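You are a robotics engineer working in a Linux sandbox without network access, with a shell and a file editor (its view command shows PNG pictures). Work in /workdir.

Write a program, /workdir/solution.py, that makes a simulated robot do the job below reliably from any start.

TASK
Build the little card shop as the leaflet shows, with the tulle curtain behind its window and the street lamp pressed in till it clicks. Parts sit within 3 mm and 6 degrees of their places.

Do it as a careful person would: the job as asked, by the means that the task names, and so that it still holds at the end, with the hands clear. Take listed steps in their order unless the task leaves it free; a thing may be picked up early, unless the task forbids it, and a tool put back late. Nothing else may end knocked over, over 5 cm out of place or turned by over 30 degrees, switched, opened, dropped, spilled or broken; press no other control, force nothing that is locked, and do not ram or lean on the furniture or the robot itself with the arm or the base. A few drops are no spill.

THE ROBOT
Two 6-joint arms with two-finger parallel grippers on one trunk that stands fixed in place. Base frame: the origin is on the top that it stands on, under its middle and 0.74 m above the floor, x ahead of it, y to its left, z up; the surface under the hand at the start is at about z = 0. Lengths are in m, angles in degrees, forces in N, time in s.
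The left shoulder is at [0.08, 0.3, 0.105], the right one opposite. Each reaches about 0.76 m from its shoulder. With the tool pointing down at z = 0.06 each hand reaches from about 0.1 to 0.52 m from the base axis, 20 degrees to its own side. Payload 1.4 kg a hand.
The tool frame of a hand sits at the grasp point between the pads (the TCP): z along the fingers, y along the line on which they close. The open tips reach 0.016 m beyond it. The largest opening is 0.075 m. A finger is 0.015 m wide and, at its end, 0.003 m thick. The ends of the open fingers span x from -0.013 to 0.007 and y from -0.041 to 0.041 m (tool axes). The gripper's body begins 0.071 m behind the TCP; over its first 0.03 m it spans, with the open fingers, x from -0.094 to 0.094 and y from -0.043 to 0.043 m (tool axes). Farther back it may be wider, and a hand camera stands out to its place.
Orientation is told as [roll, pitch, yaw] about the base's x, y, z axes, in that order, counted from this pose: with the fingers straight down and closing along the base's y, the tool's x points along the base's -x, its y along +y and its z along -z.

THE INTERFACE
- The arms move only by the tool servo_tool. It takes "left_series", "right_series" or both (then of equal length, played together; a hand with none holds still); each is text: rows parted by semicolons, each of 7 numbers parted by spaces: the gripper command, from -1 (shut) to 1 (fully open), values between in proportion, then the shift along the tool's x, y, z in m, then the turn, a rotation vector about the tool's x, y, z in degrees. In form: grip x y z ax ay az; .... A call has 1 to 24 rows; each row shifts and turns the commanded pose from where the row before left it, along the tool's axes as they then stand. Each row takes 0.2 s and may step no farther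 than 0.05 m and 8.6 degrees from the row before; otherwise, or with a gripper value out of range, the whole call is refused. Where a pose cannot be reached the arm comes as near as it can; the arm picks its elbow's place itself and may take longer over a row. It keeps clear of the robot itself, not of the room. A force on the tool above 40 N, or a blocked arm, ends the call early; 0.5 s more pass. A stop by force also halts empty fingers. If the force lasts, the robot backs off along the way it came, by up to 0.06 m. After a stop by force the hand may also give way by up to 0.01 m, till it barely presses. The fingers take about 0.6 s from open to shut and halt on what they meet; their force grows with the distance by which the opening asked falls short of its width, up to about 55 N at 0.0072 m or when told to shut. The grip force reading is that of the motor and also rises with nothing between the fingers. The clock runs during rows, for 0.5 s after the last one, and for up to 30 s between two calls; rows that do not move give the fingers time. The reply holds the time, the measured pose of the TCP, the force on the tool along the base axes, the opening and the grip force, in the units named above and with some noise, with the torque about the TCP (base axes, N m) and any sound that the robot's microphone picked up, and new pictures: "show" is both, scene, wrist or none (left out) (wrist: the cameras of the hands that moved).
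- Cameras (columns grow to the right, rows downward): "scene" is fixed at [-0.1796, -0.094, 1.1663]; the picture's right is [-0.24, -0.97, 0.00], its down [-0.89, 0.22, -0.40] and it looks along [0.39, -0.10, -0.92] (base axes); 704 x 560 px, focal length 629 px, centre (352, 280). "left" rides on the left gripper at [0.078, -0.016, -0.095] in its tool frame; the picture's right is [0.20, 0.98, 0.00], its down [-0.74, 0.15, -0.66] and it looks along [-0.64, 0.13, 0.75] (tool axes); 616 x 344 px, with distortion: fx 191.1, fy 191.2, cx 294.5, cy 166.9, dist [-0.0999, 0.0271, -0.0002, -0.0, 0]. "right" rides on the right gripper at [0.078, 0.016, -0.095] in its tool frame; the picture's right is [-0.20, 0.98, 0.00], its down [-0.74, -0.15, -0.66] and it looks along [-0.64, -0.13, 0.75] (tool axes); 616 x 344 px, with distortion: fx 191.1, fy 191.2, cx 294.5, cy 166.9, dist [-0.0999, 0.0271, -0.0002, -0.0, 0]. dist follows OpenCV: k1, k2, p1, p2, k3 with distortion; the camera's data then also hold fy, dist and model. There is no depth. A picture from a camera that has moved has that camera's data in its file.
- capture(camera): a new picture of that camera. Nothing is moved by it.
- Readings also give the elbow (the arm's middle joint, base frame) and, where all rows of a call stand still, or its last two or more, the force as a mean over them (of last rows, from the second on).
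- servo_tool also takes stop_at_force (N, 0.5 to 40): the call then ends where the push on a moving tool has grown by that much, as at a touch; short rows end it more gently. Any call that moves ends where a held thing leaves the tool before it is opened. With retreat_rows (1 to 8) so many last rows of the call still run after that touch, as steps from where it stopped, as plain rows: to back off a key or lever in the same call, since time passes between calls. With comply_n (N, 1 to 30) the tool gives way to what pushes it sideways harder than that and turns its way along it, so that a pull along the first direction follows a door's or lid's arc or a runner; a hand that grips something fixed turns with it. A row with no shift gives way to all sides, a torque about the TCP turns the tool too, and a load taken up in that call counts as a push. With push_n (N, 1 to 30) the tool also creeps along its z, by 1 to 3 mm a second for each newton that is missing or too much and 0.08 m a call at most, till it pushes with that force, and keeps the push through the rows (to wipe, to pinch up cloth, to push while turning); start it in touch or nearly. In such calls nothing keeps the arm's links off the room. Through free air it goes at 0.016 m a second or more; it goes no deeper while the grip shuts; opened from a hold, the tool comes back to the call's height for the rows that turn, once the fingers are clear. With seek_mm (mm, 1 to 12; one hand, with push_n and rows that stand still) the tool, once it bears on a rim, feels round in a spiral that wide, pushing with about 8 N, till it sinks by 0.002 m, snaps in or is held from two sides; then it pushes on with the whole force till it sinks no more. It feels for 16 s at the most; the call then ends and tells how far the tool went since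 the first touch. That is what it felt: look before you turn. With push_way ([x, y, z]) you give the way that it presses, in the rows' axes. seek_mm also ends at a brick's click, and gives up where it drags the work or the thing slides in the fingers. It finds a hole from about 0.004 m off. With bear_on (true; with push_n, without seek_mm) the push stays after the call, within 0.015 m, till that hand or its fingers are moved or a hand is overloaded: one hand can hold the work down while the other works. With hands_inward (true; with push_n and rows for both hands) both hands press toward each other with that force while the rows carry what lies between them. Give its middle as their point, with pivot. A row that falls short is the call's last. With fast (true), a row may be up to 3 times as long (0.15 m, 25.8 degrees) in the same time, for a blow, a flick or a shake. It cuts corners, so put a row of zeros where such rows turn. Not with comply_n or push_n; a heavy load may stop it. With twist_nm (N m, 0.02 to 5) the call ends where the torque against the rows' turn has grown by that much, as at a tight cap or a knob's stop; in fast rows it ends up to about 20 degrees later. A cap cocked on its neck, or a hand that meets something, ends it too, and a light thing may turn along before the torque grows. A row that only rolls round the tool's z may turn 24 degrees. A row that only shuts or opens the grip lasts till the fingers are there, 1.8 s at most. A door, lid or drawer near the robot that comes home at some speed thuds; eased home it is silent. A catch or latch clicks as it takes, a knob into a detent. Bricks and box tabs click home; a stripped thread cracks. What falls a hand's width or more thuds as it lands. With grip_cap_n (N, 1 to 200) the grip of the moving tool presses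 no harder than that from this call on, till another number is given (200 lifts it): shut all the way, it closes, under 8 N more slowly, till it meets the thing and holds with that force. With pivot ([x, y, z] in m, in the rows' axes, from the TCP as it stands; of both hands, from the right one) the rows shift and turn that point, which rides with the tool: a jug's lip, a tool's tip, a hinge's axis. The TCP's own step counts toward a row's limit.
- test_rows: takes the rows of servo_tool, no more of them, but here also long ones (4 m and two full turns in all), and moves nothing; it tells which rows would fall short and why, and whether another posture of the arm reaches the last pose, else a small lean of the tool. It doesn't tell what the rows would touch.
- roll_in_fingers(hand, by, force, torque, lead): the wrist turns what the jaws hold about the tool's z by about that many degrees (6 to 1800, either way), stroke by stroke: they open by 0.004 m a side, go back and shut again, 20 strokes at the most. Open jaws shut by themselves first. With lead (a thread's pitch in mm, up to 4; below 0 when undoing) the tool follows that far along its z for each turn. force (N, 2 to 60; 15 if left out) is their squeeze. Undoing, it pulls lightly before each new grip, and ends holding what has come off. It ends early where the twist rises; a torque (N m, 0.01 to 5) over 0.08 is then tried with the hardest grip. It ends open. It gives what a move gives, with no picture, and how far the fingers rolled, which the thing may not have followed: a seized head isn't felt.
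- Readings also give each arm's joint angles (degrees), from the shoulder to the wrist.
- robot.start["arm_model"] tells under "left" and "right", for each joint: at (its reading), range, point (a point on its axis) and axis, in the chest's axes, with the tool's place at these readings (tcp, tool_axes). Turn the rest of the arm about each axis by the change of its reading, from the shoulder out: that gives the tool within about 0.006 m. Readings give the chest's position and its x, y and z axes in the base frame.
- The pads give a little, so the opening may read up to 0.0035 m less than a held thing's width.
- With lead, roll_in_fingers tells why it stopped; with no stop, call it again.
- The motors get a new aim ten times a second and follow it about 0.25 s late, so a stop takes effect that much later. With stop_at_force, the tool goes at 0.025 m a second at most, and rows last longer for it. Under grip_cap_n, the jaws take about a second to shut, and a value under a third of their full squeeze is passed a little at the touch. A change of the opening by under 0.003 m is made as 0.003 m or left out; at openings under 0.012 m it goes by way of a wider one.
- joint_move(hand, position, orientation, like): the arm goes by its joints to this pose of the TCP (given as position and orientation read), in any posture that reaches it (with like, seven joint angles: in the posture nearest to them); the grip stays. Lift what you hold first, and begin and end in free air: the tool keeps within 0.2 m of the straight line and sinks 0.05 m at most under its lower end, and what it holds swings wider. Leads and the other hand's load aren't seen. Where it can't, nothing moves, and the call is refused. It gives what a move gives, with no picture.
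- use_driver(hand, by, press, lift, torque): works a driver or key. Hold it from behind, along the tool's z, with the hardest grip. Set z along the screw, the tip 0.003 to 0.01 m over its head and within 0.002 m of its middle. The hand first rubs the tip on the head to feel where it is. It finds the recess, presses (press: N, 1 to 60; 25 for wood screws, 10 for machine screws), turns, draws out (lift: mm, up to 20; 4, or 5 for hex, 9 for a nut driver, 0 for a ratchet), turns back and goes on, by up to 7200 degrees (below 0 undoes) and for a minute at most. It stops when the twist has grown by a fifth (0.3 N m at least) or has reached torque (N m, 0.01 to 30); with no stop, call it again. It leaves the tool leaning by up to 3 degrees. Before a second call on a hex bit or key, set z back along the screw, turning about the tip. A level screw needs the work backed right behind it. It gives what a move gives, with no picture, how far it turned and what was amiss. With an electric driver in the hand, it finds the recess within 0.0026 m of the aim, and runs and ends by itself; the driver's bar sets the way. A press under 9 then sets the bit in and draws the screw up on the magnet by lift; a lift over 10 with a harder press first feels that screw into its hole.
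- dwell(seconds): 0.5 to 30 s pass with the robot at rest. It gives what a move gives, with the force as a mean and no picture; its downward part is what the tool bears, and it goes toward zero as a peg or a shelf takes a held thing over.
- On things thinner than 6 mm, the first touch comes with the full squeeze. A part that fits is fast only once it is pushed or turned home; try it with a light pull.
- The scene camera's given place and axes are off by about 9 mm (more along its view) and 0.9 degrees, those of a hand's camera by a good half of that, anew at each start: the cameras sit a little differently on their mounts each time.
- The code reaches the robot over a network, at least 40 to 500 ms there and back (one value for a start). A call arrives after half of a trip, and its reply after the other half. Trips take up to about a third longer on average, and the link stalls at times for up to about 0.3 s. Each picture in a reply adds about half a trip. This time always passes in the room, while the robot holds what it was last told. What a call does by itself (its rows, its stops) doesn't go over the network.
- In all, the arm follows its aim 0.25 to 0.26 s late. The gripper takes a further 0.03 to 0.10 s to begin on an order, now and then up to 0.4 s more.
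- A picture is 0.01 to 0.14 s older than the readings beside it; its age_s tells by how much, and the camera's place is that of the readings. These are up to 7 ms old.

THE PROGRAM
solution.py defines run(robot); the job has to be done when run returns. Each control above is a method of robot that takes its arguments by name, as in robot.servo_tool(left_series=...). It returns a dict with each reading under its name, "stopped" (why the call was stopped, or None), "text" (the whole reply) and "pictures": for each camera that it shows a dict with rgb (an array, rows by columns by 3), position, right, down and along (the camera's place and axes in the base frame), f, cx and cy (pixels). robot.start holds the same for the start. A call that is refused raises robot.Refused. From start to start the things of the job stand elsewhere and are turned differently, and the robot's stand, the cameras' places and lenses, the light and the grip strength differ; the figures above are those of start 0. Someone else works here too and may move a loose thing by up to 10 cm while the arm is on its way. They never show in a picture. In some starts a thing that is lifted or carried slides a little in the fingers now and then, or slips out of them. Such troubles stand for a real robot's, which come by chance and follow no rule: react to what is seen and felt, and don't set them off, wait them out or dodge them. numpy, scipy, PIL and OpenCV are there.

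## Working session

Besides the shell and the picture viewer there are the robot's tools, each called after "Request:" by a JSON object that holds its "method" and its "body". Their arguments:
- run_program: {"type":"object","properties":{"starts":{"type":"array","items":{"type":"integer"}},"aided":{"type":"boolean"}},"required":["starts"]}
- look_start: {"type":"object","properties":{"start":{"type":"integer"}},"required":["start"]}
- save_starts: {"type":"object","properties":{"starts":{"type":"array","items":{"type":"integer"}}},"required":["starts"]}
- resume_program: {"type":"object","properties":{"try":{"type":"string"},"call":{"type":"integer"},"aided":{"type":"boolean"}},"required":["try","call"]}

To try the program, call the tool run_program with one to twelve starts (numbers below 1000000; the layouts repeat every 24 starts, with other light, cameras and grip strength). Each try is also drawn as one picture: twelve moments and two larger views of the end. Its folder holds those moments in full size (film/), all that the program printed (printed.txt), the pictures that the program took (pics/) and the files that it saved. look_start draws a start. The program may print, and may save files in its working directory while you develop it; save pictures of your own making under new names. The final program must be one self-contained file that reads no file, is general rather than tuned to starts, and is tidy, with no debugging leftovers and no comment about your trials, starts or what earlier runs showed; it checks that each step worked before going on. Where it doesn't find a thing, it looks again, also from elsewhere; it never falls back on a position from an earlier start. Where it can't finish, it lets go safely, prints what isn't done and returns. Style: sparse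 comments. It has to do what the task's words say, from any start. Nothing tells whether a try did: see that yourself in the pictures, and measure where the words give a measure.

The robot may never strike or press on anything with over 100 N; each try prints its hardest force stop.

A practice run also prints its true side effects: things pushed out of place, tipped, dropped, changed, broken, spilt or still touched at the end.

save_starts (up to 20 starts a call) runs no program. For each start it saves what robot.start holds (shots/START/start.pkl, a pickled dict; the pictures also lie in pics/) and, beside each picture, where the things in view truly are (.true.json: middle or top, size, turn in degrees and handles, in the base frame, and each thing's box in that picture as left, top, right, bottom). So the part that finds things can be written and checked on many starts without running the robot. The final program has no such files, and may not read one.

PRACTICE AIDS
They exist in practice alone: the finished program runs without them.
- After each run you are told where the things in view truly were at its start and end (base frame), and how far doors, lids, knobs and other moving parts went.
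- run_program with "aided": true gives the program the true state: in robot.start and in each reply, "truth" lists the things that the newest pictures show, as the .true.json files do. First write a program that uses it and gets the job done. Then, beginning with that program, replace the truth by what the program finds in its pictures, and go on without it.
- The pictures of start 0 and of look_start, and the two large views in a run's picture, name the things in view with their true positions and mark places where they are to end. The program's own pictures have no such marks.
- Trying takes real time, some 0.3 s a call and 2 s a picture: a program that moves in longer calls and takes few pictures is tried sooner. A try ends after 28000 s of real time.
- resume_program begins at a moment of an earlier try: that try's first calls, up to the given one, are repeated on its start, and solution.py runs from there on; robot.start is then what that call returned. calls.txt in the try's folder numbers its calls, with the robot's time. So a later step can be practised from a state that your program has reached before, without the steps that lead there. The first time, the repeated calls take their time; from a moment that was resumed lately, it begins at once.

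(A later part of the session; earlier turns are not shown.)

```bash
cd /workdir && cat src/j_build.py src/k_job.py; cat dev/hook.py dev/x6.py
```

```text
# ---------------------------------------------------------------- picking up and setting in

# Offsets along and across the fingers at which a mouth is felt for; the third finds its rim.
FEEL = [(0, 0), (0, 0), (0, 4.5), (0, 0), (1.6, 0), (-1.6, 0), (0, 1.4), (0, -1.4), (3.2, 0), (-3.2, 0),
        (1.6, 1.4), (-1.6, -1.4), (-1.6, 1.4), (1.6, -1.4), (4.8, 0), (-4.8, 0)]


class Handler(Bench):
    """Moves one part at a time; site is where the part in the hand is to go."""

    def take(self, part, grasp):
        """Notes how a part lies in the fingers that have just closed on it, and how it shows there."""
        arm = self.arm
        off = vector(inv(arm.pose) @ part.pose @ grasp)
        self.load, self.grip, part.seated, part.dropped = part, arm.gap, False, False
        part.base, part.local = arm, frame(off * [1, 0, 1, 0, 1, 0]) @ inv(grasp)
        view, lean = arm.look(), 1 if part.round else .15
        screens = self.screens(view, part)
        shown, _ = fit(part.shape, part.local, [(view, view.hand, screens)],
                       (span(3, .5), span(1, .5), 0, 0, 0, 0), (2, .6, .15, lean + .3, lean, .3), about=grasp)
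        self.imprint = Imprint(view, part.shape, shown, screens)
        self.shown = shown
        if not part.slot:
            part.local = shown

    def check_load(self, view):
        self.load.local = self.imprint.follow(view, self.obstacles()) @ self.load.local

    def spot(self, part, views, reach):
        """Renews the pose of a part that is about to be picked up."""
        thing = part.base or part
        if not self.locate(thing, views, reach if thing is part else 1.5, reach if thing is part else 0):
            raise Astray(thing)

    def approach(self, part, grasp):
        """Joint angles down to where the fingertips are just over a part."""
        hand = part.pose @ grasp
        rise = apply(part.pose, part.shape.corners)[:, 2].max() + 11 - apply(hand, [(0, 0, 15)])[0, 2]
        return self.way_down(hand @ shift(z=rise / hand[2, 2]), hand[:3, 3])

    def pick(self, part, grasp):
        arm, breadth = self.arm, width(part, grasp)
        arm.opening = breadth + 20
        self.travel(self.approach(part, grasp)[0])
        views = [arm.look()]
        self.spot(part, views, 9)
        arm.go(self.approach(part, grasp))
        views.append(arm.look())
        self.spot(part, views, 4.5)
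        hand = part.pose @ grasp
        arm.go(arm.model.joints(straight(arm.pose, arm.model.pose(self.joints(hand, hand[:3, 3])))), stop_at_force=15)
        arm.ease()
        arm.fingers(0)
        if abs(arm.gap + 1 - breadth) > 1.5 + breadth / 6:
            raise Trouble('the fingers did not close on it')
        self.take(part, grasp)
        arm.go([self.joints(T, T[:3, 3]) for T in straight(arm.pose, shift(z=16) @ arm.pose, 4)])
        self.rise()
        self.check_load(arm.look())

    def carry_to(self, pose):
        """Joint angles that bring the part in the hand to a pose."""
        return self.joints(pose @ inv(self.load.local), pose[:3, 3])

    def sight(self):
        """Renews the poses of the part in the hand and of what it goes into."""
        view = self.arm.look()
        self.check_load(view)
        if self.load.shape is not ROOF:
            self.track(self.site.host, view)

    def line_up(self):
        """Brings the part in the hand to just over its mouth."""
        def way(height):
            over = shift(z=self.site.depth + height) @ self.site.pose
            return self.way_down(over @ inv(self.load.local), over[:3, 3])
        self.travel(way(18)[0])
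        self.sight()
        self.arm.go(way(10))
        self.sight()

    def landing(self, mouth):
        """Where the shoulder alone would set the load down.

        Gives the other joints' errors there, the same in mm, the shoulder's turn, and its turn per mm.
        """
        model, q, part = self.arm.model, self.arm.q.copy(), self.load
        J = model.jacobian(q, part.local)
        for _ in range(3):
            miss = vector(inv(mouth) @ model.pose(q) @ part.local)
            q[1] -= miss[2] / J[2, 1]
        used = [0, 1, 3] if part.round else [0, 1, 3, 5]
        rows = [0, 1, 2, 5][:len(used)]
        error = np.zeros(6)
        error[used] = np.linalg.solve(J[rows][:, used], miss[rows])
        error[1] = 0
        lever = np.hypot(J[0], J[1]) + np.abs(np.radians(J[5])) * part.shape.high[0]
        return error, np.abs(error) * lever, q[1] - self.arm.q[1], -1 / J[2, 1]

    def take_aim(self, mouth):
        for within in np.linspace(.3, .6, 8):
            error, size, *_ = self.landing(mouth)
            if size.max() < within:
                break
            self.arm.nudge(-error * (size >= within))

    def offset(self):
        """Where the part in the hand is against its seat."""
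        return (self.load.pose - self.site.pose)[:3, 3]

    def lower(self, height, **options):
        """Moves the part in the hand straight to a height above its seat."""
        x, y, now = self.offset()
        heights = np.linspace(now, height, int(abs(now - height) / 5) + 3)[1:]
        self.arm.go([self.carry_to(shift(x, y, h) @ self.site.pose) for h in heights], free=False, **options)

    def try_mouth(self, x, y, look):
        """Lets the part down at an offset from its mouth; gives how far it went in."""
        arm, site = self.arm, self.site
        arm.ease()
        mouth = site.pose @ shift(x, y, site.depth)
        arm.go(self.carry_to(mouth) - [0, 4 * self.landing(mouth)[3], 0, 0, 0, 0], free=look)
        arm.ease()
        if look:
            self.sight()
            mouth = site.pose @ shift(x, y, site.depth)
        self.take_aim(mouth)
        *_, drop, per_mm = self.landing(mouth)
        arm.dip(drop + 4 * per_mm)
        self.lower(site.depth - 10)
        return site.depth - self.offset()[2]

    def enter(self):
        """Lowers the part into its mouth, feeling round for it where it is not met at once."""
        part, site = self.load, self.site
        enough = 4.3 if part.shape in (ROOF, LAMP) else 5.2 if site.depth < 10 else 6.3
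        across = np.degrees(np.arctan2(-part.local[1, 0], part.local[1, 1]))
        for n, (x, y, _) in enumerate(apply(turn('z', across), np.c_[FEEL, np.zeros(len(FEEL))])):
            sunk = self.try_mouth(x, y, n % 3 == 0)
            if sunk > enough:
                return
            self.lower(site.depth + (14 if n < 2 else 4) + max(-sunk, 0))
            if n == 2 and sunk < -.5:
                part.local = part.local @ shift(z=sunk - 1.5)
                view = self.arm.look()
                self.imprint = Imprint(view, part.shape, part.local, self.screens(view, part))
        raise Astray(site.host.base or site.host)

    def wedge(self):
        """Twists a card in its loose slot till both its ends bear, so that it stays upright."""
        T = self.load.pose
        goal = T @ turn('z', math.copysign(6, self.arm.q[5]) - yaw_of(inv(self.site.pose) @ T))
        self.arm.go([self.carry_to(U) for U in straight(T, goal, 2)], free=False)

    def click_in(self):
        """Presses the lamp home; a lamp held by its foot is first taken anew by its lantern."""
        arm, lamp = self.arm, self.load
        held_at = inv(lamp.local)[2, 3]
        if held_at < LANTERN - 20:
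            arm.ease()
            arm.ease()
            arm.fingers(self.grip + 11)
            lamp.local = lamp.local @ shift(z=held_at - LANTERN)
            self.lower(2)
            arm.ease()
            arm.fingers(0)
            self.grip, view = arm.gap, arm.look()
            self.imprint = Imprint(view, lamp.shape, lamp.local, self.screens(view, lamp))
        for force in (8, 14, 20, 26, 32, 38):
            if not arm.clicked and arm.gap > 10 and np.linalg.norm(self.offset()) < 10:
                arm.press(lamp.local, force)
        if not arm.clicked:
            raise Trouble('it did not click')

    def release(self):
        part, site = self.load, self.site
        self.arm.ease()
        self.arm.ease()
        self.arm.fingers(self.grip + 11)
        self.load, part.base, part.local = None, site.host, site.local
        part.seated, part.dropped = site.mouth == part.home.mouth, bool(fallen(site.local))

    def set_in(self):
        part, site, arm = self.load, self.site, self.arm
        self.line_up()
        arm.clicked = False
        if site.depth:
            self.enter()
        if not 0 < site.depth < 10:
            self.lower(-3, stop_at_force=18)
        if part.shape is LAMP and site.depth:
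            self.click_in()
        elif site.depth:
            arm.press(part.local, 6)
        if part.shape in CARDS and site.host is not self.rack:
            self.wedge()
        self.release()
        self.rise()


# ---------------------------------------------------------------- the whole job

class Builder(Handler):
    """Decides on each move, checks that it worked, and puts right what did not."""

    def choose(self, part, start, site):
        """The best (cost, grasp, site) for carrying a part from start to a site, or None."""
        model, obstacles, refused = self.arm.model, self.obstacles(part), {}

        def barred(pose, grasp, play):
            hand, opening = pose @ grasp, width(part, grasp) + play
            if np.linalg.norm(hand[:2, 3] - BASE[:2]) > 200:
                return False
            key = hand.round(1).tobytes()
            if key not in refused:
                try:
                    path = Space(model, obstacles, opening).column(self.joints(hand, hand[:3, 3]), self.ceiling())
                    refused[key] = self.arm.meets_itself(path[::-1], opening)
                except NoWay:
                    refused[key] = True
            return refused[key]
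        for cost, grasp, turned in rank_grasps(model, obstacles, part, start, site):
            if not (any(np.allclose(start @ grasp, hand, atol=.15 + 6 * (EYE[3] > 0)) for hand in self.failed)
                    or barred(start, grasp, 20) or barred(turned.pose, grasp, 11)):
                return cost, grasp, turned

    def stations(self, part):
        """Places at which a part can be set down for a new grasp."""
        if part.slot:
            x, y, z = part.slot.mouth
            sites = [Site(self.rack, (along, y, z), part.slot.depth) for along in x + span(45, 15) if abs(along) < 50]
            return [site for site in sites if separation(part.shape, site.pose[None], self.obstacles(part, self.rack))[0] > 8]
        reach = np.linalg.norm(TABLE[..., :2] - BASE[:2], axis=2)
        score = self.room_on_table(3, part.shape.high[0] + 90, part) - np.abs(reach - 320) / 5
        score[(TABLE[..., 1] < -720) | (TABLE[..., 1] > -100) | (TABLE[..., 0] < 80)] = -999
        spot = TABLE.reshape(-1, 3)[score.argmax()]
        across = turn('z', np.angle(complex(*(spot - BASE)[:2]), deg=True) + 90)
        upright, *lying = attitudes(part.shape)
        poses = [turn('z', yaw) for yaw in np.arange(0, 1 if part.round else 360 / part.turns, 45)]
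        poses += [turn('z', yaw) @ A for A in lying if tilt_of(A) < 135 for yaw in (0, 180, 90, 270)]
        return [Site(None, tuple(spot), 0, across @ A) for A in poses]

    def plan(self, part):
        """The grasp and the site for a part's next move: to its home or, where that is awkward, to a station."""
        lying = fallen(part.pose)
        ways = [] if lying else [self.choose(part, part.pose, part.home)]
        for station in self.stations(part) if lying or not ways[0] or ways[0][0] > 8 else ():
            if fallen(station.pose) and (any(ways) or not lying):
                break
            way = self.choose(part, part.pose, station)
            onward = way and ((20,) if fallen(station.pose) else self.choose(part, station.pose, part.home))
            if onward:
                ways.append((way[0] + onward[0] + 3, *way[1:]))
        if not any(ways):
            raise NoWay('no grasp will do')
        self.cost = min(way[0] for way in ways if way)
        return min(filter(None, ways), key=lambda way: way[0])[1:]

    def fetch(self, part):
        grasp, self.site = self.plan(part)
        if part.shape is ROOF and self.site.host:
            over = shift(z=30) @ self.site.pose
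            self.travel(self.way_down(over @ grasp, over[:3, 3])[0])
            self.track(self.plinth, self.arm.look())
        try:
            self.pick(part, grasp)
        except Trouble as trouble:
            if not self.load and not isinstance(trouble, Astray):
                self.failed.append(part.pose @ grasp)
            raise

    def inspect(self, part):
        """Tells whether a part stands upright in its place; if not, notes how it stands."""
        seen = part.pose if part.shape is LAMP else self.examine(part)
        if seen is None:
            self.lose(part)
            raise Astray(part)
        if tilt_of(seen) > 6:
            part.put(seen, part.base)
            part.seated = False
        return part.seated

    def lose(self, part):
        part.put(level(part.pose, 0))
        part.seated, part.dropped = False, True
        self.missing.append(part)

    def recover(self):
        """Gets the hand clear after trouble, and looks for what has gone astray."""
        arm, part = self.arm, self.load
        arm.ease()
        if part and arm.gap < self.grip / 2:
            self.load = None
            self.lose(part)
        if not self.load and arm.opening == 0:
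            arm.fingers(arm.gap + 11)
        self.rise()
        while self.missing:
            self.find(self.missing[-1])
            self.missing = [thing for thing in self.missing if thing is not self.missing[-1]]

    def install(self, part):
        """Works at a part till it is seen to stand in its place."""
        troubles, upset, self.failed, self.missing = 0, False, [], []
        for _ in range(30):
            try:
                if upset:
                    self.recover()
                    upset = False
                if self.load:
                    self.set_in()
                elif not part.seated:
                    self.fetch(part)
                elif self.inspect(part):
                    return
            except Trouble as trouble:
                print(f'{part.name}: {trouble}')
                troubles, upset = troubles + 1, True
                if isinstance(trouble, Astray):
                    self.missing.append(trouble.thing)
                if troubles > 5:
                    break
        raise Trouble(f'the {part.name} could not be set in')

    def build(self):
        self.survey()
        for part in self.parts:
            if part.shape in (FRONT_WALL, ROOF):
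                for card in self.parts:
                    if card.seated and card.shape in CARDS:
                        self.install(card)
            self.install(part)


# ================================================================ dev
import pickle, time
np.set_printoptions(precision=2, suppress=True, linewidth=170)
LOG = []; TAG = ['']; TRUTH = {}
NAMES = {'counter': 'little shop counter', 'dress form': 'little dress form', 'lamp': 'little street lamp', 'roof': 'lattice roof',
         'chimney': 'brick chimney', 'left pot': 'little rose pot', 'right pot': 'little rose pot', 'curtain': 'tulle curtain',
         'rear wall': 'striped rear wall', 'left wall': 'short side wall', 'right wall': 'short side wall', 'gate': 'arched gate',
         'front wall': 'shop front wall', 'sign': 'roof sign', 'plinth': 'shop plinth'}
B = [None]


def note_truth(r):
    d = {}
    for t in r.get('truth') or []:
        T = shift(t['centre'][0] * 1000, t['centre'][1] * 1000, t['foot_top_z'][0] * 1000) @ turn('z', t['yaw'])
        if not any(np.linalg.norm(T - U) < 3 for U, _ in d.get(t['name'], [])):
            d.setdefault(t['name'], []).append((T, t))
    TRUTH.update(d)
    return d


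def _look(self):
    r = self.robot.capture(camera='right'); p = dict(r['pictures']['right']); note_truth(r); b = B[0]
    v = View(p, self.gap, self.model); v.index = len(LOG)
    p.update(tag=TAG[0], gap=self.gap / 1000, truth=r.get('truth'), q=self.q, aim=self.aim, model=self.model.values,
             things={t.name: (t.pose, t.local if t is b.load else None) for t in [b.plinth, b.rack] + b.parts if t.local is not None and (t.base is not b.rack or b.rack.local is not None)}, n=COUNT[0], site=b.site.pose if b.load else None, shown=getattr(b, 'shown', None))
    LOG.append(p)
    return v
Arm.look = _look


def save():
    pickle.dump(LOG, open('log.pkl', 'wb'))


def true_in_plinth(name, near=None):
    P = TRUTH['shop plinth'][0][0]
    l = [(vector(inv(P) @ T)[[0, 1, 2, 5]], t['tilt']) for T, t in TRUTH.get(NAMES[name], [])]
    return l if near is None or not l else min(l, key=lambda x: np.linalg.norm(x[0][:2] - near[:2, 3]))


def extra(r):
    return [l[:230] for l in r['text'].split('\n') if not l.startswith(('left', 'chest', 'right_', 't:', 'truth', 'right joints'))]


CALLS = []; STATES = {}; RESUME = None; COUNT = [0]


class Spy:
    def __init__(self, robot): self._r = robot
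    def __getattr__(self, k):
        f = getattr(self._r, k)
        if k not in ('servo_tool', 'capture', 'joint_move', 'dwell', 'test_rows'): return f
        def g(**kw):
            COUNT[0] += 1
            r = f(**kw)
            if k not in ('capture', 'test_rows'):
                CALLS.append(dict(n=COUNT[0], kind=k, tag=TAG[0], t=r['t'], force=r['right_ft_force'], torque=r['right_wrist_torque'], gap=r['right_finger_gap'], extra=extra(r), stopped=r['stopped'],
                                  joints=r['right_joint angles'], opts={a: v for a, v in kw.items() if a != 'right_series'}))
                if r['stopped'] or CALLS[-1]['extra']: print('   !! call', COUNT[0], r['stopped'], CALLS[-1]['extra'])
            return r
        return g


_send = Arm.send
def _send2(self, path, **o):
    _send(self, path, **o); CALLS[-1].update(aim=self.aim.copy(), q=self.q.copy(), sag=self.sag.copy())
Arm.send = _send2


def snapshot(b):
    a = b.arm
    STATES[COUNT[0]] = pickle.loads(pickle.dumps(dict(n=COUNT[0], tag=TAG[0], model=a.model.values, arm={k: getattr(a, k) for k in ('aim', 'sag', 'opening', 'in_step')}, load=b.load and b.load.name,
        b={k: v for k, v in vars(b).items() if k in ('shown', 'grip', 'margin')}, imprint=vars(b.imprint) if b.load else None, flags={t.name: (t.seated, t.dropped) for t in b.parts}, truth=TRUTH,
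        things={t.name: ('arm' if t.base is a else t.base and t.base.name, t.local) for t in [b.plinth, b.rack] + b.parts},
        site=b.load and (b.site.host and b.site.host.name, b.site.mouth, b.site.depth, b.site.attitude))))
    return COUNT[0]


def restore(b, S):
    a = b.arm; a.model = Kinematics(S['model']); vars(a).update(S['arm']); vars(b).update(S['b']); COUNT[0] = S['n']; TRUTH.update(S['truth'])
    by = {t.name: t for t in [b.plinth, b.rack] + b.parts}; by['arm'] = a; by[None] = None
    for n, (base, local) in S['things'].items(): by[n].base, by[n].local = by[base], local
    if S['site']: b.site = Site(by[S['site'][0]], *S['site'][1:])
    b.load = by[S['load']]
    for n, f in S['flags'].items(): by[n].seated, by[n].dropped = f
    if b.load: b.imprint = Imprint.__new__(Imprint); vars(b.imprint).update(S['imprint'])


def save():
    pickle.dump(LOG, open('log.pkl', 'wb')); pickle.dump((CALLS, STATES), open('calls.pkl', 'wb'))

import builtins
def print(*a): builtins.print(*a, file=OUT, flush=True)

def wrap_print(name, show, cls=Builder, before=False):
    f = getattr(cls, name)
    def g(self, *a, **k):
        if before: show(self, *a)
        r = f(self, *a, **k)
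        if not before: show(self, *a)
        return r
    setattr(cls, name, g)
def rel(b): return vector(inv(b.site.pose) @ b.load.pose)
def F(b): return b.arm.reply['right_ft_force']
def truth_of(b, part):
    if not TRUTH or 'shop plinth' not in TRUTH: return ''
    want = inv(b.plinth.pose) @ part.pose; t = true_in_plinth(part.name, want)
    return 'TRUE %s tilt %s' % (t[0] - vector(want)[[0, 1, 2, 5]], t[1]) if len(t) else ''
def show_load(b, v):
    d = getattr(b.imprint, 'dbg', None); b.imprint.dbg = None
    if d and d[1] > d[0] + .04: print('   load', len(LOG) - 1, '%.2f %.2f' % d[:2], d[2], 'SLID' if d[1] >= d[0] + .1 else '')
wrap_print('lower', lambda b, h: print('   lower %.0f' % h, rel(b), 'F', F(b)))
wrap_print('wedge', lambda b: print('   wedge', rel(b), 'F', F(b)))
wrap_print('check_load', show_load)
wrap_print('track_plinth', lambda b, v: print('   plinth', vector(b.plinth.pose)[[0, 1, 2, 5]], np.array(v.dbg).round(2)))
wrap_print('locate', lambda b, t, *a: print('   locate', t.name, len(LOG) - 1, '%.2f' % b.support, vector(t.pose)[[0, 1, 2, 5]]))
wrap_print('search', lambda b, t, *a: print('   search', t.name, '%.2f %.2f' % b.found, '' if t.local is None else 'tilt %.0f' % tilt_of(t.pose)))
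wrap_print('press', lambda a, p, f: print('   press', f, rel(B[0]), 'F', F(B[0])), Arm)
wrap_print('pick', lambda b, p, g: print('==', p.name, 'cost %.1f' % b.cost, 'tilt %.0f' % np.degrees(np.arcsin(g[2, 0])), g[:3, 3], 'to', np.round(b.site.mouth), 'pic', len(LOG), 'call', COUNT[0]), before=True)
wrap_print('pick', lambda b, p, g: print('   gap %.1f force %.0f' % (b.arm.gap, b.arm.reply['right_grip_force']), 'call', snapshot(b)))
wrap_print('take', lambda b, p, g: print('   take', vector(b.shown @ g), vector(p.local @ g)))
wrap_print('enter', lambda b: snapshot(b))
wrap_print('examine', lambda b, p: print(' examine', p.name, '%.2f' % b.seen[0], b.seen[1].round(1), truth_of(b, p)))
wrap_print('click_in', lambda b: (b.arm.look(), print(' clicked', truth_of(b, b.load))))
wrap_print('install', lambda b, p: (TAG.__setitem__(0, p.name), setattr(b, 'failed', []), snapshot(b)), before=True)
wrap_print('survey', lambda b: TAG.__setitem__(0, 'survey'), before=True)


def run(robot):
    global OUT; OUT = open('dev.txt', 'w')
    robot = Spy(robot); b = B[0] = Builder(robot); arm = b.arm; out = []
    try:
        if RESUME:
            restore(b, RESUME); b.survey = lambda: None; done = [p for p in b.parts if p.seated]; inst = b.install
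            b.install = lambda p: done.remove(p) if p in done else None if done else inst(p)
        b.build(); print('DONE', arm.reply['t'])
    except (Trouble, robot.Refused) as e:
        print('TROUBLE', e); arm.look()
    except Exception:
        import traceback; print('CRASH', traceback.format_exc())
    finally:
        save(); OUT.close()
```

```bash
cd /workdir && cat src/b_shape.py src/d_view.py; cat dev/sum.py; cat dev/x12.py | head -80
```

```text
# ---------------------------------------------------------------- shapes

def box(x0, x1, y0, y1, z0, z1):
    return np.array([oblong(x0, x1, y0, y1, z) for z in (z0, z1)])


def oblong(x0, x1, y0, y1, z):
    return np.array([(x0, y0, z), (x1, y0, z), (x1, y1, z), (x0, y1, z)], float)


def circle(r, z, x=0., y=0., sides=24):
    a = np.arange(sides) * 2 * np.pi / sides
    return np.stack([x + r * np.cos(a), y + r * np.sin(a), z + 0 * a], -1)


def lathe(*profile):
    return np.array([circle(r, z) for r, z in profile])


def upright(outline, y):
    return np.array([(x, y, z) for x, z in outline], float)


def panel(outline, thickness=3.):
    return np.array([upright(outline, y) for y in (thickness / 2, -thickness / 2)])


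class Shape:
    """Solids lofted through convex rings, and marks (closed outlines) on their faces."""

    def __init__(self, lofts, marks=(), step=1.5):
        edges, self.pieces, self.lofts, self.marks = [], [], lofts, marks
        for rings in lofts:
            beside = np.roll(rings, -1, 1)
            sides = unit(np.cross(beside[1:] - rings[:-1], rings[1:] - beside[:-1]))
            axis = unit(np.cross(rings[0] - rings[0].mean(0), beside[0] - rings[0]).sum(0))
            cap = np.tile(axis, (1, rings.shape[1], 1))
            faces = np.concatenate([-cap, sides, cap])
            edges.append(np.concatenate([rings, beside, faces[:-1], faces[1:]], -1))
            edges.append(np.concatenate([rings[:-1], rings[1:], np.roll(sides, 1, 1), sides], -1))
            for low, high, n in zip(rings, rings[1:], sides):
                if (high[0] - low[0]) @ axis > .01:
                    n, corners = np.vstack([n, -axis, axis]), np.vstack([low, high])
                    middle = corners.mean(0)
                    self.pieces.append((n, (corners @ n.T).max(0), middle,
                                        np.linalg.norm(corners - middle, axis=1).max()))
        for outline, normal in marks:
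            n = np.tile(normal, (len(outline), 1))
            edges.append(np.hstack([outline, np.roll(outline, -1, 0), n, n]))
        marked = sum(len(outline) for outline, _ in marks)
        a, b, n1, n2 = np.split(np.vstack([e.reshape(-1, 12) for e in edges]), 4, 1)
        sharp = ((n1 * n2).sum(1) < .8) | (np.arange(len(a)) >= len(a) - marked)
        length = np.linalg.norm(b - a, axis=1)
        count = np.ceil(length / step).astype(int)
        k = np.repeat(np.arange(len(a)), count)
        t = np.concatenate([(np.arange(c) + .5) / max(c, 1) for c in count])
        self.points = a[k] + (b - a)[k] * t[:, None]
        self.along = (b - a)[k] / count[k, None]
        self.normals, self.sharp = np.stack([n1[k], n2[k]]), sharp[k]
        self.corners = np.vstack([rings.reshape(-1, 3) for rings in lofts])
        self.low, self.high = self.corners.min(0), self.corners.max(0)
        solid = np.vstack([self.corners, self.points[k < len(a) - marked]])
        self.hull = solid[np.unique(np.round(solid / 4), axis=0, return_index=True)[1]]

    def depth(self, eye, X, grow):
        """How far along the sight lines from the eye to X the shape is met, as a share of them."""
        ray = X - eye
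        length = np.linalg.norm(ray, axis=1)
        ray, met = ray / length[:, None], length.copy()
        for n, d, middle, radius in self.pieces:
            ahead = np.clip(ray @ (middle - eye), 0, length)
            k = np.flatnonzero(np.linalg.norm(eye + ray * ahead[:, None] - middle, axis=1)
                               < radius + 2 * abs(grow))
            rate = ray[k] @ n.T + 1e-12
            t = (d + grow - n @ eye) / rate
            enter = np.where(rate < 0, t, 0).max(1)
            met[k] = np.where(enter < np.minimum(np.where(rate > 0, t, 1e9).min(1), met[k]), enter, met[k])
        return met / length

    def hides(self, eye, X, grow):
        return self.depth(eye, X, grow) < 1

    def distance(self, X, limit=30.):
        out = np.full(X.shape[:-1], limit)
        near = ((X > self.low - limit) & (X < self.high + limit)).all(-1)
        if near.any():
            X = X[near].T
            out[near] = np.min([(n @ X - d[:, None]).max(0) for n, d, _, _ in self.pieces], 0)
        return np.minimum(out, limit)


def joined(placed):
    """One shape from (shape, pose) pairs."""
    if len(placed) == 1:
        return placed[0][0]
    return Shape([apply(T, rings) for shape, T in placed for rings in shape.lofts],
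                 [(apply(T, outline), T[:3, :3] @ n) for shape, T in placed for outline, n in shape.marks], step=3)


def separation(shape, poses, obstacles):
    """Least distance between a shape at each of the poses and the (shape, pose) obstacles."""
    out = np.full(len(poses), 30.)
    for other, T in obstacles:
        local = inv(T) @ poses
        corners = apply(local, shape.corners)
        k = ((corners.max(1) > other.low - 30) & (corners.min(1) < other.high + 30)).all(1)
        if k.any():
            out[k] = np.min([out[k], other.distance(apply(local[k], shape.hull)).min(1),
                             shape.distance(apply(inv(local[k]), other.hull)).min(1)], 0)
    return out


# ---------------------------------------------------------------- pictures

def sample(image, uv):
    flat = uv.reshape(-1, 2).astype(np.float32)
    rows = np.pad(flat, ((0, 1024 - len(flat) % 1024), (0, 0))).reshape(-1, 1024, 2)
    out = cv2.remap(image, rows, None, cv2.INTER_LINEAR, borderMode=cv2.BORDER_REPLICATE)
    return out.reshape((-1,) + image.shape[2:])[:len(flat)].reshape(uv.shape[:-1] + image.shape[2:])


class View:
    """One picture of the hand camera."""

    def __init__(self, picture, gap, model):
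        self.rgb = picture['rgb'].astype(np.float32)
        self.grey = self.rgb.mean(2)
        self.light = (self.rgb / 255) ** 2.2
        self.focal = np.array([picture['f'], picture.get('fy', picture['f'])])
        self.centre = np.array([picture['cx'], picture['cy']])
        self.dist = np.asarray(picture.get('dist', np.zeros(5)))
        told = shift(*np.asarray(picture['position']) * 1000)
        told[:3, :3] = np.transpose([picture['right'], picture['down'], picture['along']])
        self.q = MOTORS.joints(frame(vector(told)) @ inv(MOUNT))
        self.gap, self.board, self.tints, self.fields = gap, None, None, {}
        self.place(model)

    def place(self, model):
        self.hand = model.pose(self.q)
        self.camera = self.hand @ model.mount
        self.fingers = hand_shape(round(self.gap)), self.hand

    def warp(self, xy):
        k1, k2, p1, p2, k3 = self.dist
        x, y = xy[..., 0], xy[..., 1]
        r = np.minimum(x * x + y * y, 6)
        gain = 1 + r * (k1 + r * (k2 + r * k3))
        return np.stack([x * gain + 2 * p1 * x * y + p2 * (r + 2 * x * x),
                         y * gain + 2 * p2 * x * y + p1 * (r + 2 * y * y)], -1)

    def pixel(self, X):
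        """Pixels of points in the camera's frame."""
        xy = np.clip(X[..., :2] / np.maximum(X[..., 2:], 1e-3), -9, 9)
        return np.where(X[..., 2:] > 5, self.warp(xy) * self.focal + self.centre, -99)

    def ray(self, uv):
        xy = seen = (uv - self.centre) / self.focal
        for _ in range(15):
            xy = xy + .8 * (seen - self.warp(xy))
        return np.concatenate([xy, np.ones_like(xy[..., :1])], -1)

    def inside(self, uv, border=3):
        return ((uv > border) & (uv < np.array(self.grey.shape[::-1]) - 1 - border)).all(-1)

    def on_plane(self, uv, z):
        d = self.ray(uv) @ self.camera[:3, :3].T
        return self.camera[:3, 3] + d * (z - self.camera[2, 3]) / np.minimum(d[..., 2:], -1e-3)

    def hidden(self, X, screens, grow=1.):
        """Which of the world points X lie behind one of the (shape, pose) screens."""
        out = np.zeros(len(X), bool)
        for shape, T in screens:
            local = apply(inv(T), np.vstack([self.camera[:3, 3], X]))
            out |= shape.hides(local[0], local[1:], grow)
        return out

    def outline(self, shape, T, screens=()):
        """Points on the edges of a shape that can be seen from here, and their directions."""
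        eye = (inv(T) @ self.camera)[:3, 3]
        front = ((eye - shape.points) * shape.normals).sum(-1) > 0
        k = np.flatnonzero((front[0] != front[1]) | (front[0] & shape.sharp))
        k = k[self.inside(self.pixel(apply(inv(self.camera) @ T, shape.points[k])))]
        k = k[~shape.hides(eye, shape.points[k], -.1)]
        k = k[~self.hidden(apply(T, shape.points[k]), screens)]
        return shape.points[k], shape.along[k]

    def project_edges(self, T, points, along):
        """Pixel, normal and length in the picture of each piece of edge."""
        T = inv(self.camera) @ T
        uv = self.pixel(apply(T, points))
        way = self.pixel(apply(T, points + along)) - uv
        return uv, unit(way[..., ::-1] * [1, -1]), np.linalg.norm(way, axis=-1)

    def edge_field(self, blur):
        """Each pixel's edge as a vector at twice its angle, of length 1 on a clear edge's crest."""
        if blur not in self.fields:
            gy, gx = np.gradient(cv2.GaussianBlur(self.light ** .4, (0, 0), blur), axis=(0, 1))
            crest = cv2.dilate((gx * gx + gy * gy).sum(2), np.ones((2 * round(2 * blur) + 1,) * 2))
            field = np.dstack([(gx * gx - gy * gy).sum(2), 2 * (gx * gy).sum(2)])
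            self.fields[blur] = field / (crest + (.025 / blur) ** 2)[..., None]
        return self.fields[blur]

    def find_edges(self, uv, normal, reach):
        """Offset along each normal of the likeliest edge, and its contrast from 0 to 1."""
        steps = np.arange(-reach - 1.5, reach + 1.6, .5)
        line = uv[:, None] + normal[:, None] * steps[:, None]
        side = normal[:, None, ::-1] * [.7, -.7]
        light = sum(sample(self.light, line + k * side) for k in (-1, 0, 1)) / 3
        light = (light[:, :-2] + 2 * light[:, 1:-1] + light[:, 2:]) / 4
        scale = (light.mean(1, keepdims=True) + .01) ** .6
        slope = np.linalg.norm((light[:, 2:] - light[:, :-2]) / scale, axis=2)
        a, b, c, at = slope[:, :-2], slope[:, 1:-1], slope[:, 2:], steps[3:-3]
        contrast = np.where((b >= a) & (b > c), b * b / (b * b + .12 ** 2), 0)
        best = (contrast * np.exp(-(at / reach) ** 2)).argmax(1)
        a, b, c, contrast = (x[np.arange(len(uv)), best] for x in (a, b, c, contrast))
        return at[best] + .25 * np.clip((c - a) / (2 * b - a - c + 1e-9), -1, 1), contrast


def score_poses(shape, T, poses, sights, blur=.7):
    """How well a shape's outline, as it shows at T, lies on edges at each of the poses near T."""
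    score, total = np.zeros(len(poses)), 5.
    for view, carrier, screens in sights:
        points, along = view.outline(shape, carrier @ T, screens)
        k = slice(None, None, len(points) // 150 + 1)
        uv, normal, length = view.project_edges(carrier @ poses, points[k], along[k] * k.step)
        (a, b), (x, y) = np.moveaxis(sample(view.edge_field(blur), uv), -1, 0), np.moveaxis(normal, -1, 0)
        length = np.median(length, 0)
        score += (a * (x * x - y * y) + 2 * b * x * y).clip(-.2) @ length
        total += length.sum()
    return score / total


def align(shape, T, sights, prior, spread, reaches=(4, 2.5, 1.5), about=np.eye(4)):
    """Fits a shape's pose to edges in pictures.

    Each sight is (view, carrier, screens), with the shape at carrier @ T. The fit is drawn
    toward the pose prior by the spread of the six coordinates of the shape's frame about.
    Gives the pose and the share of the outline that lies on an edge.
    """
    nudges, support = frame(.05 * np.eye(6)), 0.
    for reach in reaches:
        rows = []
        for view, carrier, screens in sights:
            points, along = view.outline(shape, carrier @ T, screens)
            if len(points):
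                uv, normal, length = view.project_edges(carrier @ T, points, along)
                moved = view.pixel(apply(inv(view.camera) @ carrier @ T @ nudges, points))
                rows.append(np.c_[((moved - uv) * normal).sum(-1).T / .05,
                                  np.transpose(view.find_edges(uv, normal, reach)), length])
        if not rows:
            return T, 0.
        rows = np.vstack(rows)
        J, (offset, contrast, length) = rows[:, :6], rows[:, 6:].T
        off = vector(inv(prior @ about) @ T @ about)
        P = (vector(inv(prior @ about) @ T @ nudges @ about) - off).T / .05 / np.reshape(spread, (6, 1))
        step = np.zeros(6)
        for scale in np.array([1, .6, .4, .3, .3]) * reach:
            weight = contrast * length / (1 + ((offset - J @ step) / scale) ** 2) ** 2
            step = np.linalg.solve(J.T * weight @ J + P.T @ P, J.T * weight @ offset - P.T @ (off / spread))
        T = T @ frame(step)
        support = (contrast * (np.abs(offset - J @ step) < .7)) @ length / (length.sum() + 5)
    return T, support


def fit(shape, T, sights, ranges, spread, blur=.7, about=np.eye(4)):
    """Tries all offsets from T that the six ranges make in the frame about, and aligns the best."""
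    poses = T @ about @ frame(grid(*ranges)) @ inv(about)
    best = poses[score_poses(shape, T, poses, sights, blur).argmax()]
    return align(shape, best, sights, T, spread, (2 + 1.5 * blur, 2, 1.5), about)


class Imprint:
    """The edges that a part shows in the hand, as points in the tool's frame."""

    def __init__(self, view, shape, local, screens):
        field = view.edge_field(.7)
        uv = np.argwhere(np.linalg.norm(field, axis=2) > .45)[:, ::-1]
        uv = uv[view.inside(uv)]
        camera = inv(view.hand @ local) @ view.camera
        share = shape.depth(camera[:3, 3], apply(camera, view.ray(uv) * 400), .6)
        X = apply(view.camera, view.ray(uv) * 400 * share[:, None])
        k = np.flatnonzero(share < 1)
        k = k[~view.hidden(X[k], screens, 1.5)]
        k = k[::len(k) // 400 + 1]
        self.points, self.edges = apply(inv(view.hand), X[k]), field[uv[k, 1], uv[k, 0]]

    def follow(self, view, screens):
        """The part's motion in the tool's frame: it slides mostly downward, and turns between the pads."""
        k = ~view.hidden(apply(view.hand, self.points), screens, 3)
        down = unit(-view.hand[2, :3] * [1, 0, 1])
        ways = np.array([np.cross([0, 1, 0], down), down, (0, 0, 0)])

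        def score(slides, blur):
            motions = shift(*(slides @ ways).T) @ turn('y', slides[:, 2])
            seen = sample(view.edge_field(blur), view.pixel(apply(inv(view.camera) @ view.hand @ motions, self.points[k])))
            match = (seen * self.edges[k]).sum((1, 2)) / ((self.edges[k] ** 2).sum() + 25)
            return match - np.linalg.norm(slides * [.012, .004, .004], axis=1), motions
        if k.sum() < 30:
            return EYE
        slides = grid(span(4, 1), range(-3, 13), span(8, 1))
        slides = slides[score(slides, 1.)[0].argmax()] + grid(*[span(1, .25)] * 3)
        (scores, motions), (still, _) = score(slides, .7), score(np.zeros((1, 3)), .7)
        self.dbg = still[0], scores.max(), slides[scores.argmax()]
        if scores.max() < still[0] + .1:
            return EYE
        self.points = apply(motions[scores.argmax()], self.points)
        return motions[scores.argmax()]
import sys,glob,re
for f in sorted(glob.glob('/workdir/runs/%03d_start*/dev.txt'%int(sys.argv[1]))):
    if len(sys.argv)>2 and f.split('start')[1].split('/')[0] not in sys.argv[2:]: continue
    t=open(f).read();out=[];last=None
    for l in t.split('\n'):
        if l.startswith('=='): name=l[3:].split(' cost')[0];tries=0;cur=len(out);out.append('')
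        if re.match(r'   lower (-2|75|-4|2) ',l):
            tries+=1
            if tries>2: out[cur]='%s x%d'%(name,tries)
        if 'SLID' in l: out.append('slid '+name+l[l.index('['):-5].replace('  ',' '))
        m=re.match(r' (examine|clicked) ?(.*?) ?([\d.]+ \[.*?\])? ?TRUE \[(.*)\] tilt (\d+)',l)
        if m:
            v=[float(x) for x in m[4].split()]
            if max(map(abs,v[:2]))>2.4 or abs(v[2])>1.6 or int(m[5])>4: out.append('BAD %s %s t%s'%(m[2] or 'lamp',[round(x,1) for x in v[:3]],m[5]))
        if l and not l.startswith((' ','==')) and l!=last: out.append(l[:110]);last=l
    print(f.split('/')[3][4:],' | '.join(o for o in out if o))

import builtins
def print(*a): builtins.print(*a, file=OUT, flush=True)
def save(): pickle.dump((CALLS, STATES), open('calls.pkl', 'wb'))
def tl(b, name='curtain'):
    b.arm.look(); LOG.clear(); t = true_in_plinth(name, np.eye(4)); home = {'curtain': -8, 'gate': -39}[name]
    return '%2d(y%+.1f w%+.0f)' % (t[1], t[0][1] - home, wrap(t[0][3] * 2) / 2)

def twist(b, angle):
    T = b.load.pose
    goal = T @ turn('z', angle - yaw_of(inv(b.site.pose) @ T))
    b.arm.go([b.carry_to(U) for U in straight(T, goal, 2)], free=False)

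def bump(b, speeds):
    arm = b.arm; arm.opening = 26; out = []
    for side in (0, 180):
        H = b.plinth.pose @ shift(-72, 62, 108) @ turn('z', side) @ DOWN
        if arm.model.room(arm.model.joints(H)) > 4: break
    way = b.way_down(H, H[:3, 3]); b.travel(way[0]); b.track_plinth(arm.look())
    H = b.plinth.pose @ shift(-72, 62, 108) @ turn('z', side) @ DOWN; arm.go(b.way_down(H, H[:3, 3]))
    for speed in speeds:
        for a, c in ((0, 10), (10, -10), (-10, 0)):
            ys = np.linspace(a, c, int(abs(c - a) / speed / .2) + 2)[1:]
            arm.go([b.joints(H @ shift(y=y), H[:3, 3]) for y in ys], free=False)
        out.append(tl(b))
    b.rise()
    return out

def cap(b, n):
    b.arm.send([b.arm.aim] * 4, grip_cap_n=n); return 'cap %.1f/%.1f' % (b.arm.reply['right_grip_force'], b.arm.gap)

def wait(b, n): b.arm.send([b.arm.aim] * n)

def lean(b, part):
    v = b.arm.look(); LOG.clear(); t = true_in_plinth('curtain', np.eye(4)); S = b.site.pose
    T, sup = fit(part.shape, S, [(v, EYE, b.screens(v, part))], (0, span(1, .5), 0, span(12, .5), 0, 0), (.5, .6, .3, 8, .3, 1), .7, shift(z=4))
    top = apply(inv(S) @ T, [(0, 0, 78)])[0]
    return '%2d(%+.1f w%+.0f)' % (t[1], top[1], wrap(t[0][3] * 2) / 2)

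def turn_to(b, hand, angle, step=2):
    arm = b.arm; P = shift(*apply(hand, [(-5, 0, 0)])[0]); goal = P @ turn('z', angle) @ inv(P) @ hand
    with contextlib.suppress(Trouble):
        arm.go([b.joints(U, U[:3, 3]) for U in straight(arm.pose, goal, step)], free=False)

def run(robot):
    global OUT; OUT = open('dev.txt', 'w')
    robot = Spy(robot); b = B[0] = Builder(robot); arm = b.arm; b.failed = []
    try:
        b.survey(); part = b.parts[2]
        b.fetch(part); loc = part.local; b.set_in(); g = inv(loc); g[:3, 3] = np.sign(g[0, 3]) * 18, 0, 77
        k0 = int(abs(robot.start['right_position'][0]) * 1e5)
        for trial in range(24):
            mode = ['W3', 'W6', 'V', 'Wc3'][(trial + k0) % 4]
            H = part.pose @ g; arm.opening = 40
            b.travel(b.way_down(H, H[:3, 3])[0]); b.track_plinth(arm.look()); H = part.pose @ g
            arm.go(b.way_down(H, H[:3, 3])); b.track_plinth(arm.look()); P0 = TRUTH['shop plinth'][0][0]
            psi = {'W3': 2, 'W6': 5, 'V': 0, 'Wc3': 2}[mode]
            at = b.site.pose @ turn('z', 1.3) @ shift(*g[:3, 3]) @ turn('z', psi)
            virtual = Thing('v', CURTAIN); virtual.base = arm; virtual.local = inv(g) @ shift(*g[:3, 3]); b.load = virtual
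            b.take_aim(at); r = vector(inv(at) @ virtual.pose); b.load = None; arm.ease(); c = ''
            if mode == 'V':
                arm.fingers(6.5); wait(b, 2); hand = arm.pose; t0 = lean(b, part)
                turn_to(b, hand, 14); t0 += '>' + lean(b, part); turn_to(b, hand, 0); t0 += '>' + lean(b, part)
            else:
                arm.fingers(0); wait(b, 2)
                if 'c' in mode: c = cap(b, 1)
                t0 = lean(b, part)
            arm.fingers(14); t1 = lean(b, part)
            arm.send(arm.aim, grip_cap_n=200); b.rise(); t2 = tl(b)
            print(mode, c, r[[1, 3, 5]].round(1), 'pl %.0f' % yaw_of(inv(P0) @ TRUTH['shop plinth'][0][0]), t0, t1, t2[:2], 'BUMP', *([x[:2] for x in bump(b, (25,))] if int(t2[:2]) < 5 else ()))
    except Exception:
        import traceback; print('CRASH', traceback.format_exc()[-300:])
    finally:
        save(); OUT.close()
```

```bash
cd /workdir && python dev/sum.py 26; python dev/sum.py 22 | cut -c1-400; cat dev/rl.py | head -40; cat /tmp/p2.py | head -50
```

```text
start15 curtain x20 | curtain: the plinth is not where it was | BAD curtain [-5.9, 0.1, -0.0] t9 | BAD curtain [-5.9, 0.1, 0.0] t9 | left pot: the plinth is not where it was | lamp x32 | lamp: the plinth is not where it was | slid lamp[ 0.25 -0.75 0.5 ] | lamp: out of reach | TROUBLE the lamp could not be set in
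start16 curtain x9 | BAD curtain [0.7, -6.8, 0.0] t11 | right wall x4 | slid right wall[-0.25 3.  -3. ] | BAD curtain [0.9, -6.5, -0.0] t11 | front wall x4 | front wall: no grasp will do | TROUBLE the front wall could not be set in
start2 dress form: no grasp will do | TROUBLE the dress form could not be set in
start21 left pot: the left pot is not where it was | left pot x5 | right pot: the plinth is not where it was | BAD lamp [0.9, 2.5, 0.9] t0 | BAD curtain [-0.0, 5.5, 0.0] t11 | curtain: no grasp will do | TROUBLE the curtain could not be set in
start23 curtain: no way up for the hand | TROUBLE the curtain could not be set in
start4 dress form: the hand did not get where it was sent | curtain x13 | gate: the rack is not where it was | gate: the hand did not get where it was sent | BAD gate [207.3, -216.8, -2.0] t5 | gate: the gate is not where it was | gate: the hand did not get where it was sent | gate: the gate is nowhere to be seen | gate: the hand did not get where it was sent | TROUBLE the gate could not be set in
start6 counter: the hand did not get where it was sent | BAD curtain [-0.3, -7.5, 0.0] t11 | curtain x4 | BAD curtain [-0.1, 6.1, -0.0] t11 | rear wall: the hand did not get where it was sent | front wall: the hand did not get where it was sent | lamp x96 | slid lamp[ 0.5 -1.25 0.75] | slid lamp[ 0.5  0.25 -2.75] | slid lamp[ 0.75 -1.75 -3. ] | lamp: the plinth is not where it was | slid lamp[ 0.  -0.75 0. ] | slid lamp[ 0.  -0.75 0. ] | TROUBLE the lamp could not be set in
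start9 BAD curtain [-0.7, 6.6, -0.0] t11 | BAD curtain [-0.7, 6.6, 0.0] t11 | right wall: out of reach | TROUBLE the right wall could not be set in
start0 
start1 rear wall x4 | left pot x13 | right pot x3
start10 gate x4 | front wall x3 | lamp x5
start11 rear wall x8 | front wall x14 | front wall: stopped in row 18 (right hand): the force on the tool changed by as much as was asked; the command | left pot: the plinth is not where it was | lamp x8 | roof: the hand did not get where it was sent | roof x28 | roof: it would not go in | roof: the hand did not get where it was sent | TROUBLE the roof could not be set in
start2 dress form: no grasp will do | TROUBLE the dress form could not be set in
start3 lamp x12 | roof: the plinth is not where it was
start4 dress form: the hand did not get where it was sent | TROUBLE the dress form could not be set in
start5 lamp x6 | chimney x4
start6 counter: the hand did not get where it was sent | TROUBLE the counter could not be set in
start7 sign: stopped in row 10 (right hand): the held thing left the tool; the commanded pose is now the measured one | sign: the sign is nowhere to be seen | TROUBLE the sign could not be set in
start8 left pot x3 | right pot x3 | lamp x21 | lamp: it would not go in
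start9 counter: stopped in row 8 (right hand): the held thing left the tool; the commanded pose is now the measured o | counter: the counter is nowhere to be seen | TROUBLE the counter could not be set in
from lib import *
def rn(run):
    a=run.strip('/').split('_');return glob.glob('/workdir/runs/%03d_*%s'%(int(a[0]),'start'+a[1].replace('start','') if len(a)>1 else ''))[0].split('/')[-1]
def load(run):
    L=pickle.load(open(f'/workdir/runs/{rn(run)}/log.pkl','rb'))
    class Lazy(dict):
        def __missing__(s,i):
            p=L[i];v=View(p,p['gap']*1000,Kinematics(p['model']));v.p=p;s[i]=v;return v
    return L,Lazy()
def calls(run): return pickle.load(open(f'/workdir/runs/{rn(run)}/calls.pkl','rb'))[0]
_pl=Thing('plinth',PLINTH);KIT={p.name:p for p in kit(_pl,Thing('rack',RACK))};SH={n:p.shape for n,p in KIT.items()};SH.update(plinth=PLINTH,rack=RACK)
def scr(v,*but): return [v.fingers]+[(SH[n],T) for n,(T,_) in v.p['things'].items() if n not in but]
def whole(v,names,S=2.9):
    pts=[]
    for n,col in zip(names,[(0,255,0),(255,0,255),(0,255,255),(255,255,0)]*4):
        T=v.p['things'][n][0];p,_=v.outline(SH[n],T,scr(v,n));pts.append((v.pixel(apply(inv(v.camera)@T,p)),col))
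    return zoom(v,np.array([[0,0],[615,343]]),S=S,pad=0,pts=pts)
NAMES = {'counter': 'little shop counter', 'dress form': 'little dress form', 'lamp': 'little street lamp', 'roof': 'lattice roof',
         'chimney': 'brick chimney', 'left pot': 'little rose pot', 'right pot': 'little rose pot', 'curtain': 'tulle curtain',
         'rear wall': 'striped rear wall', 'left wall': 'short side wall', 'right wall': 'short side wall', 'gate': 'arched gate',
         'front wall': 'shop front wall', 'sign': 'roof sign', 'plinth': 'shop plinth'}
def tr(p,name): return [t for t in p['truth'] or [] if t['name']==NAMES[name]]
def true_centre(p,name):
    """true centre of the held part in my world, by way of the plinth"""
    P=tr(p,'plinth');t=tr(p,name)
    if not P or not t: return None
    t=max(t,key=lambda t:t['centre'][2]);P=P[0];Pt=shift(P['centre'][0]*1000,P['centre'][1]*1000,0)@turn('z',P['yaw'])
    return apply(p['things']['plinth'][0]@inv(Pt),[np.array(t['centre'])*1000])[0]
def episodes(L):
    out={}
    for i,p in enumerate(L):
        if p['tag'] in KIT: out.setdefault(p['tag'],[]).append(i)
    return out
def true_local(L,V,name,idx):
    """true centre in the hand frame"""
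    c=[apply(inv(V[i].hand),[true_centre(L[i],name)])[0] for i in idx if L[i]['things'][name][1] is not None and i>=idx[0]+5 and true_centre(L[i],name) is not None]
    return np.mean(c,0) if c else None
SURVEYS=['020_start%d/'%s for s in (1,2,3,4,9,11,14,16,18,21,22,23)]
def survey(run):
    """views re-placed with the calibrated model, and true poses in my world"""
import sys;sys.path.insert(0,'/tmp')
from p1 import *
class R:
    start=pickle.load(open('/workdir/shots/0/start.pkl','rb'))
    def test_rows(self,**k): return {'text':'ok'}
for s in map(int,sys.argv[1:]):
    b=Builder(R());b.plinth,b.rack,b.parts=layout(s);b.margin=14;b.failed=[]
    if s==2: b.parts[1].put(shift(118,-274,0))
    out=[];t0=time.time()
    for p in b.parts:
        for k in range(3):
            try: g,site=b.plan(p)
            except Trouble as e: out.append(p.name+' XXX');break
            if k or site.mouth!=p.home.mouth or b.cost>5: out.append('%s %.1f t%.0f %s>%s'%(p.name,b.cost,np.degrees(np.arcsin(g[2,0])),g[[0,2],3],np.round(site.mouth)))
            p.base,p.local=site.host,site.local
            if site.mouth==p.home.mouth: break
    print(s,' | '.join(out),'%.0fs'%(time.time()-t0),flush=True)
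```

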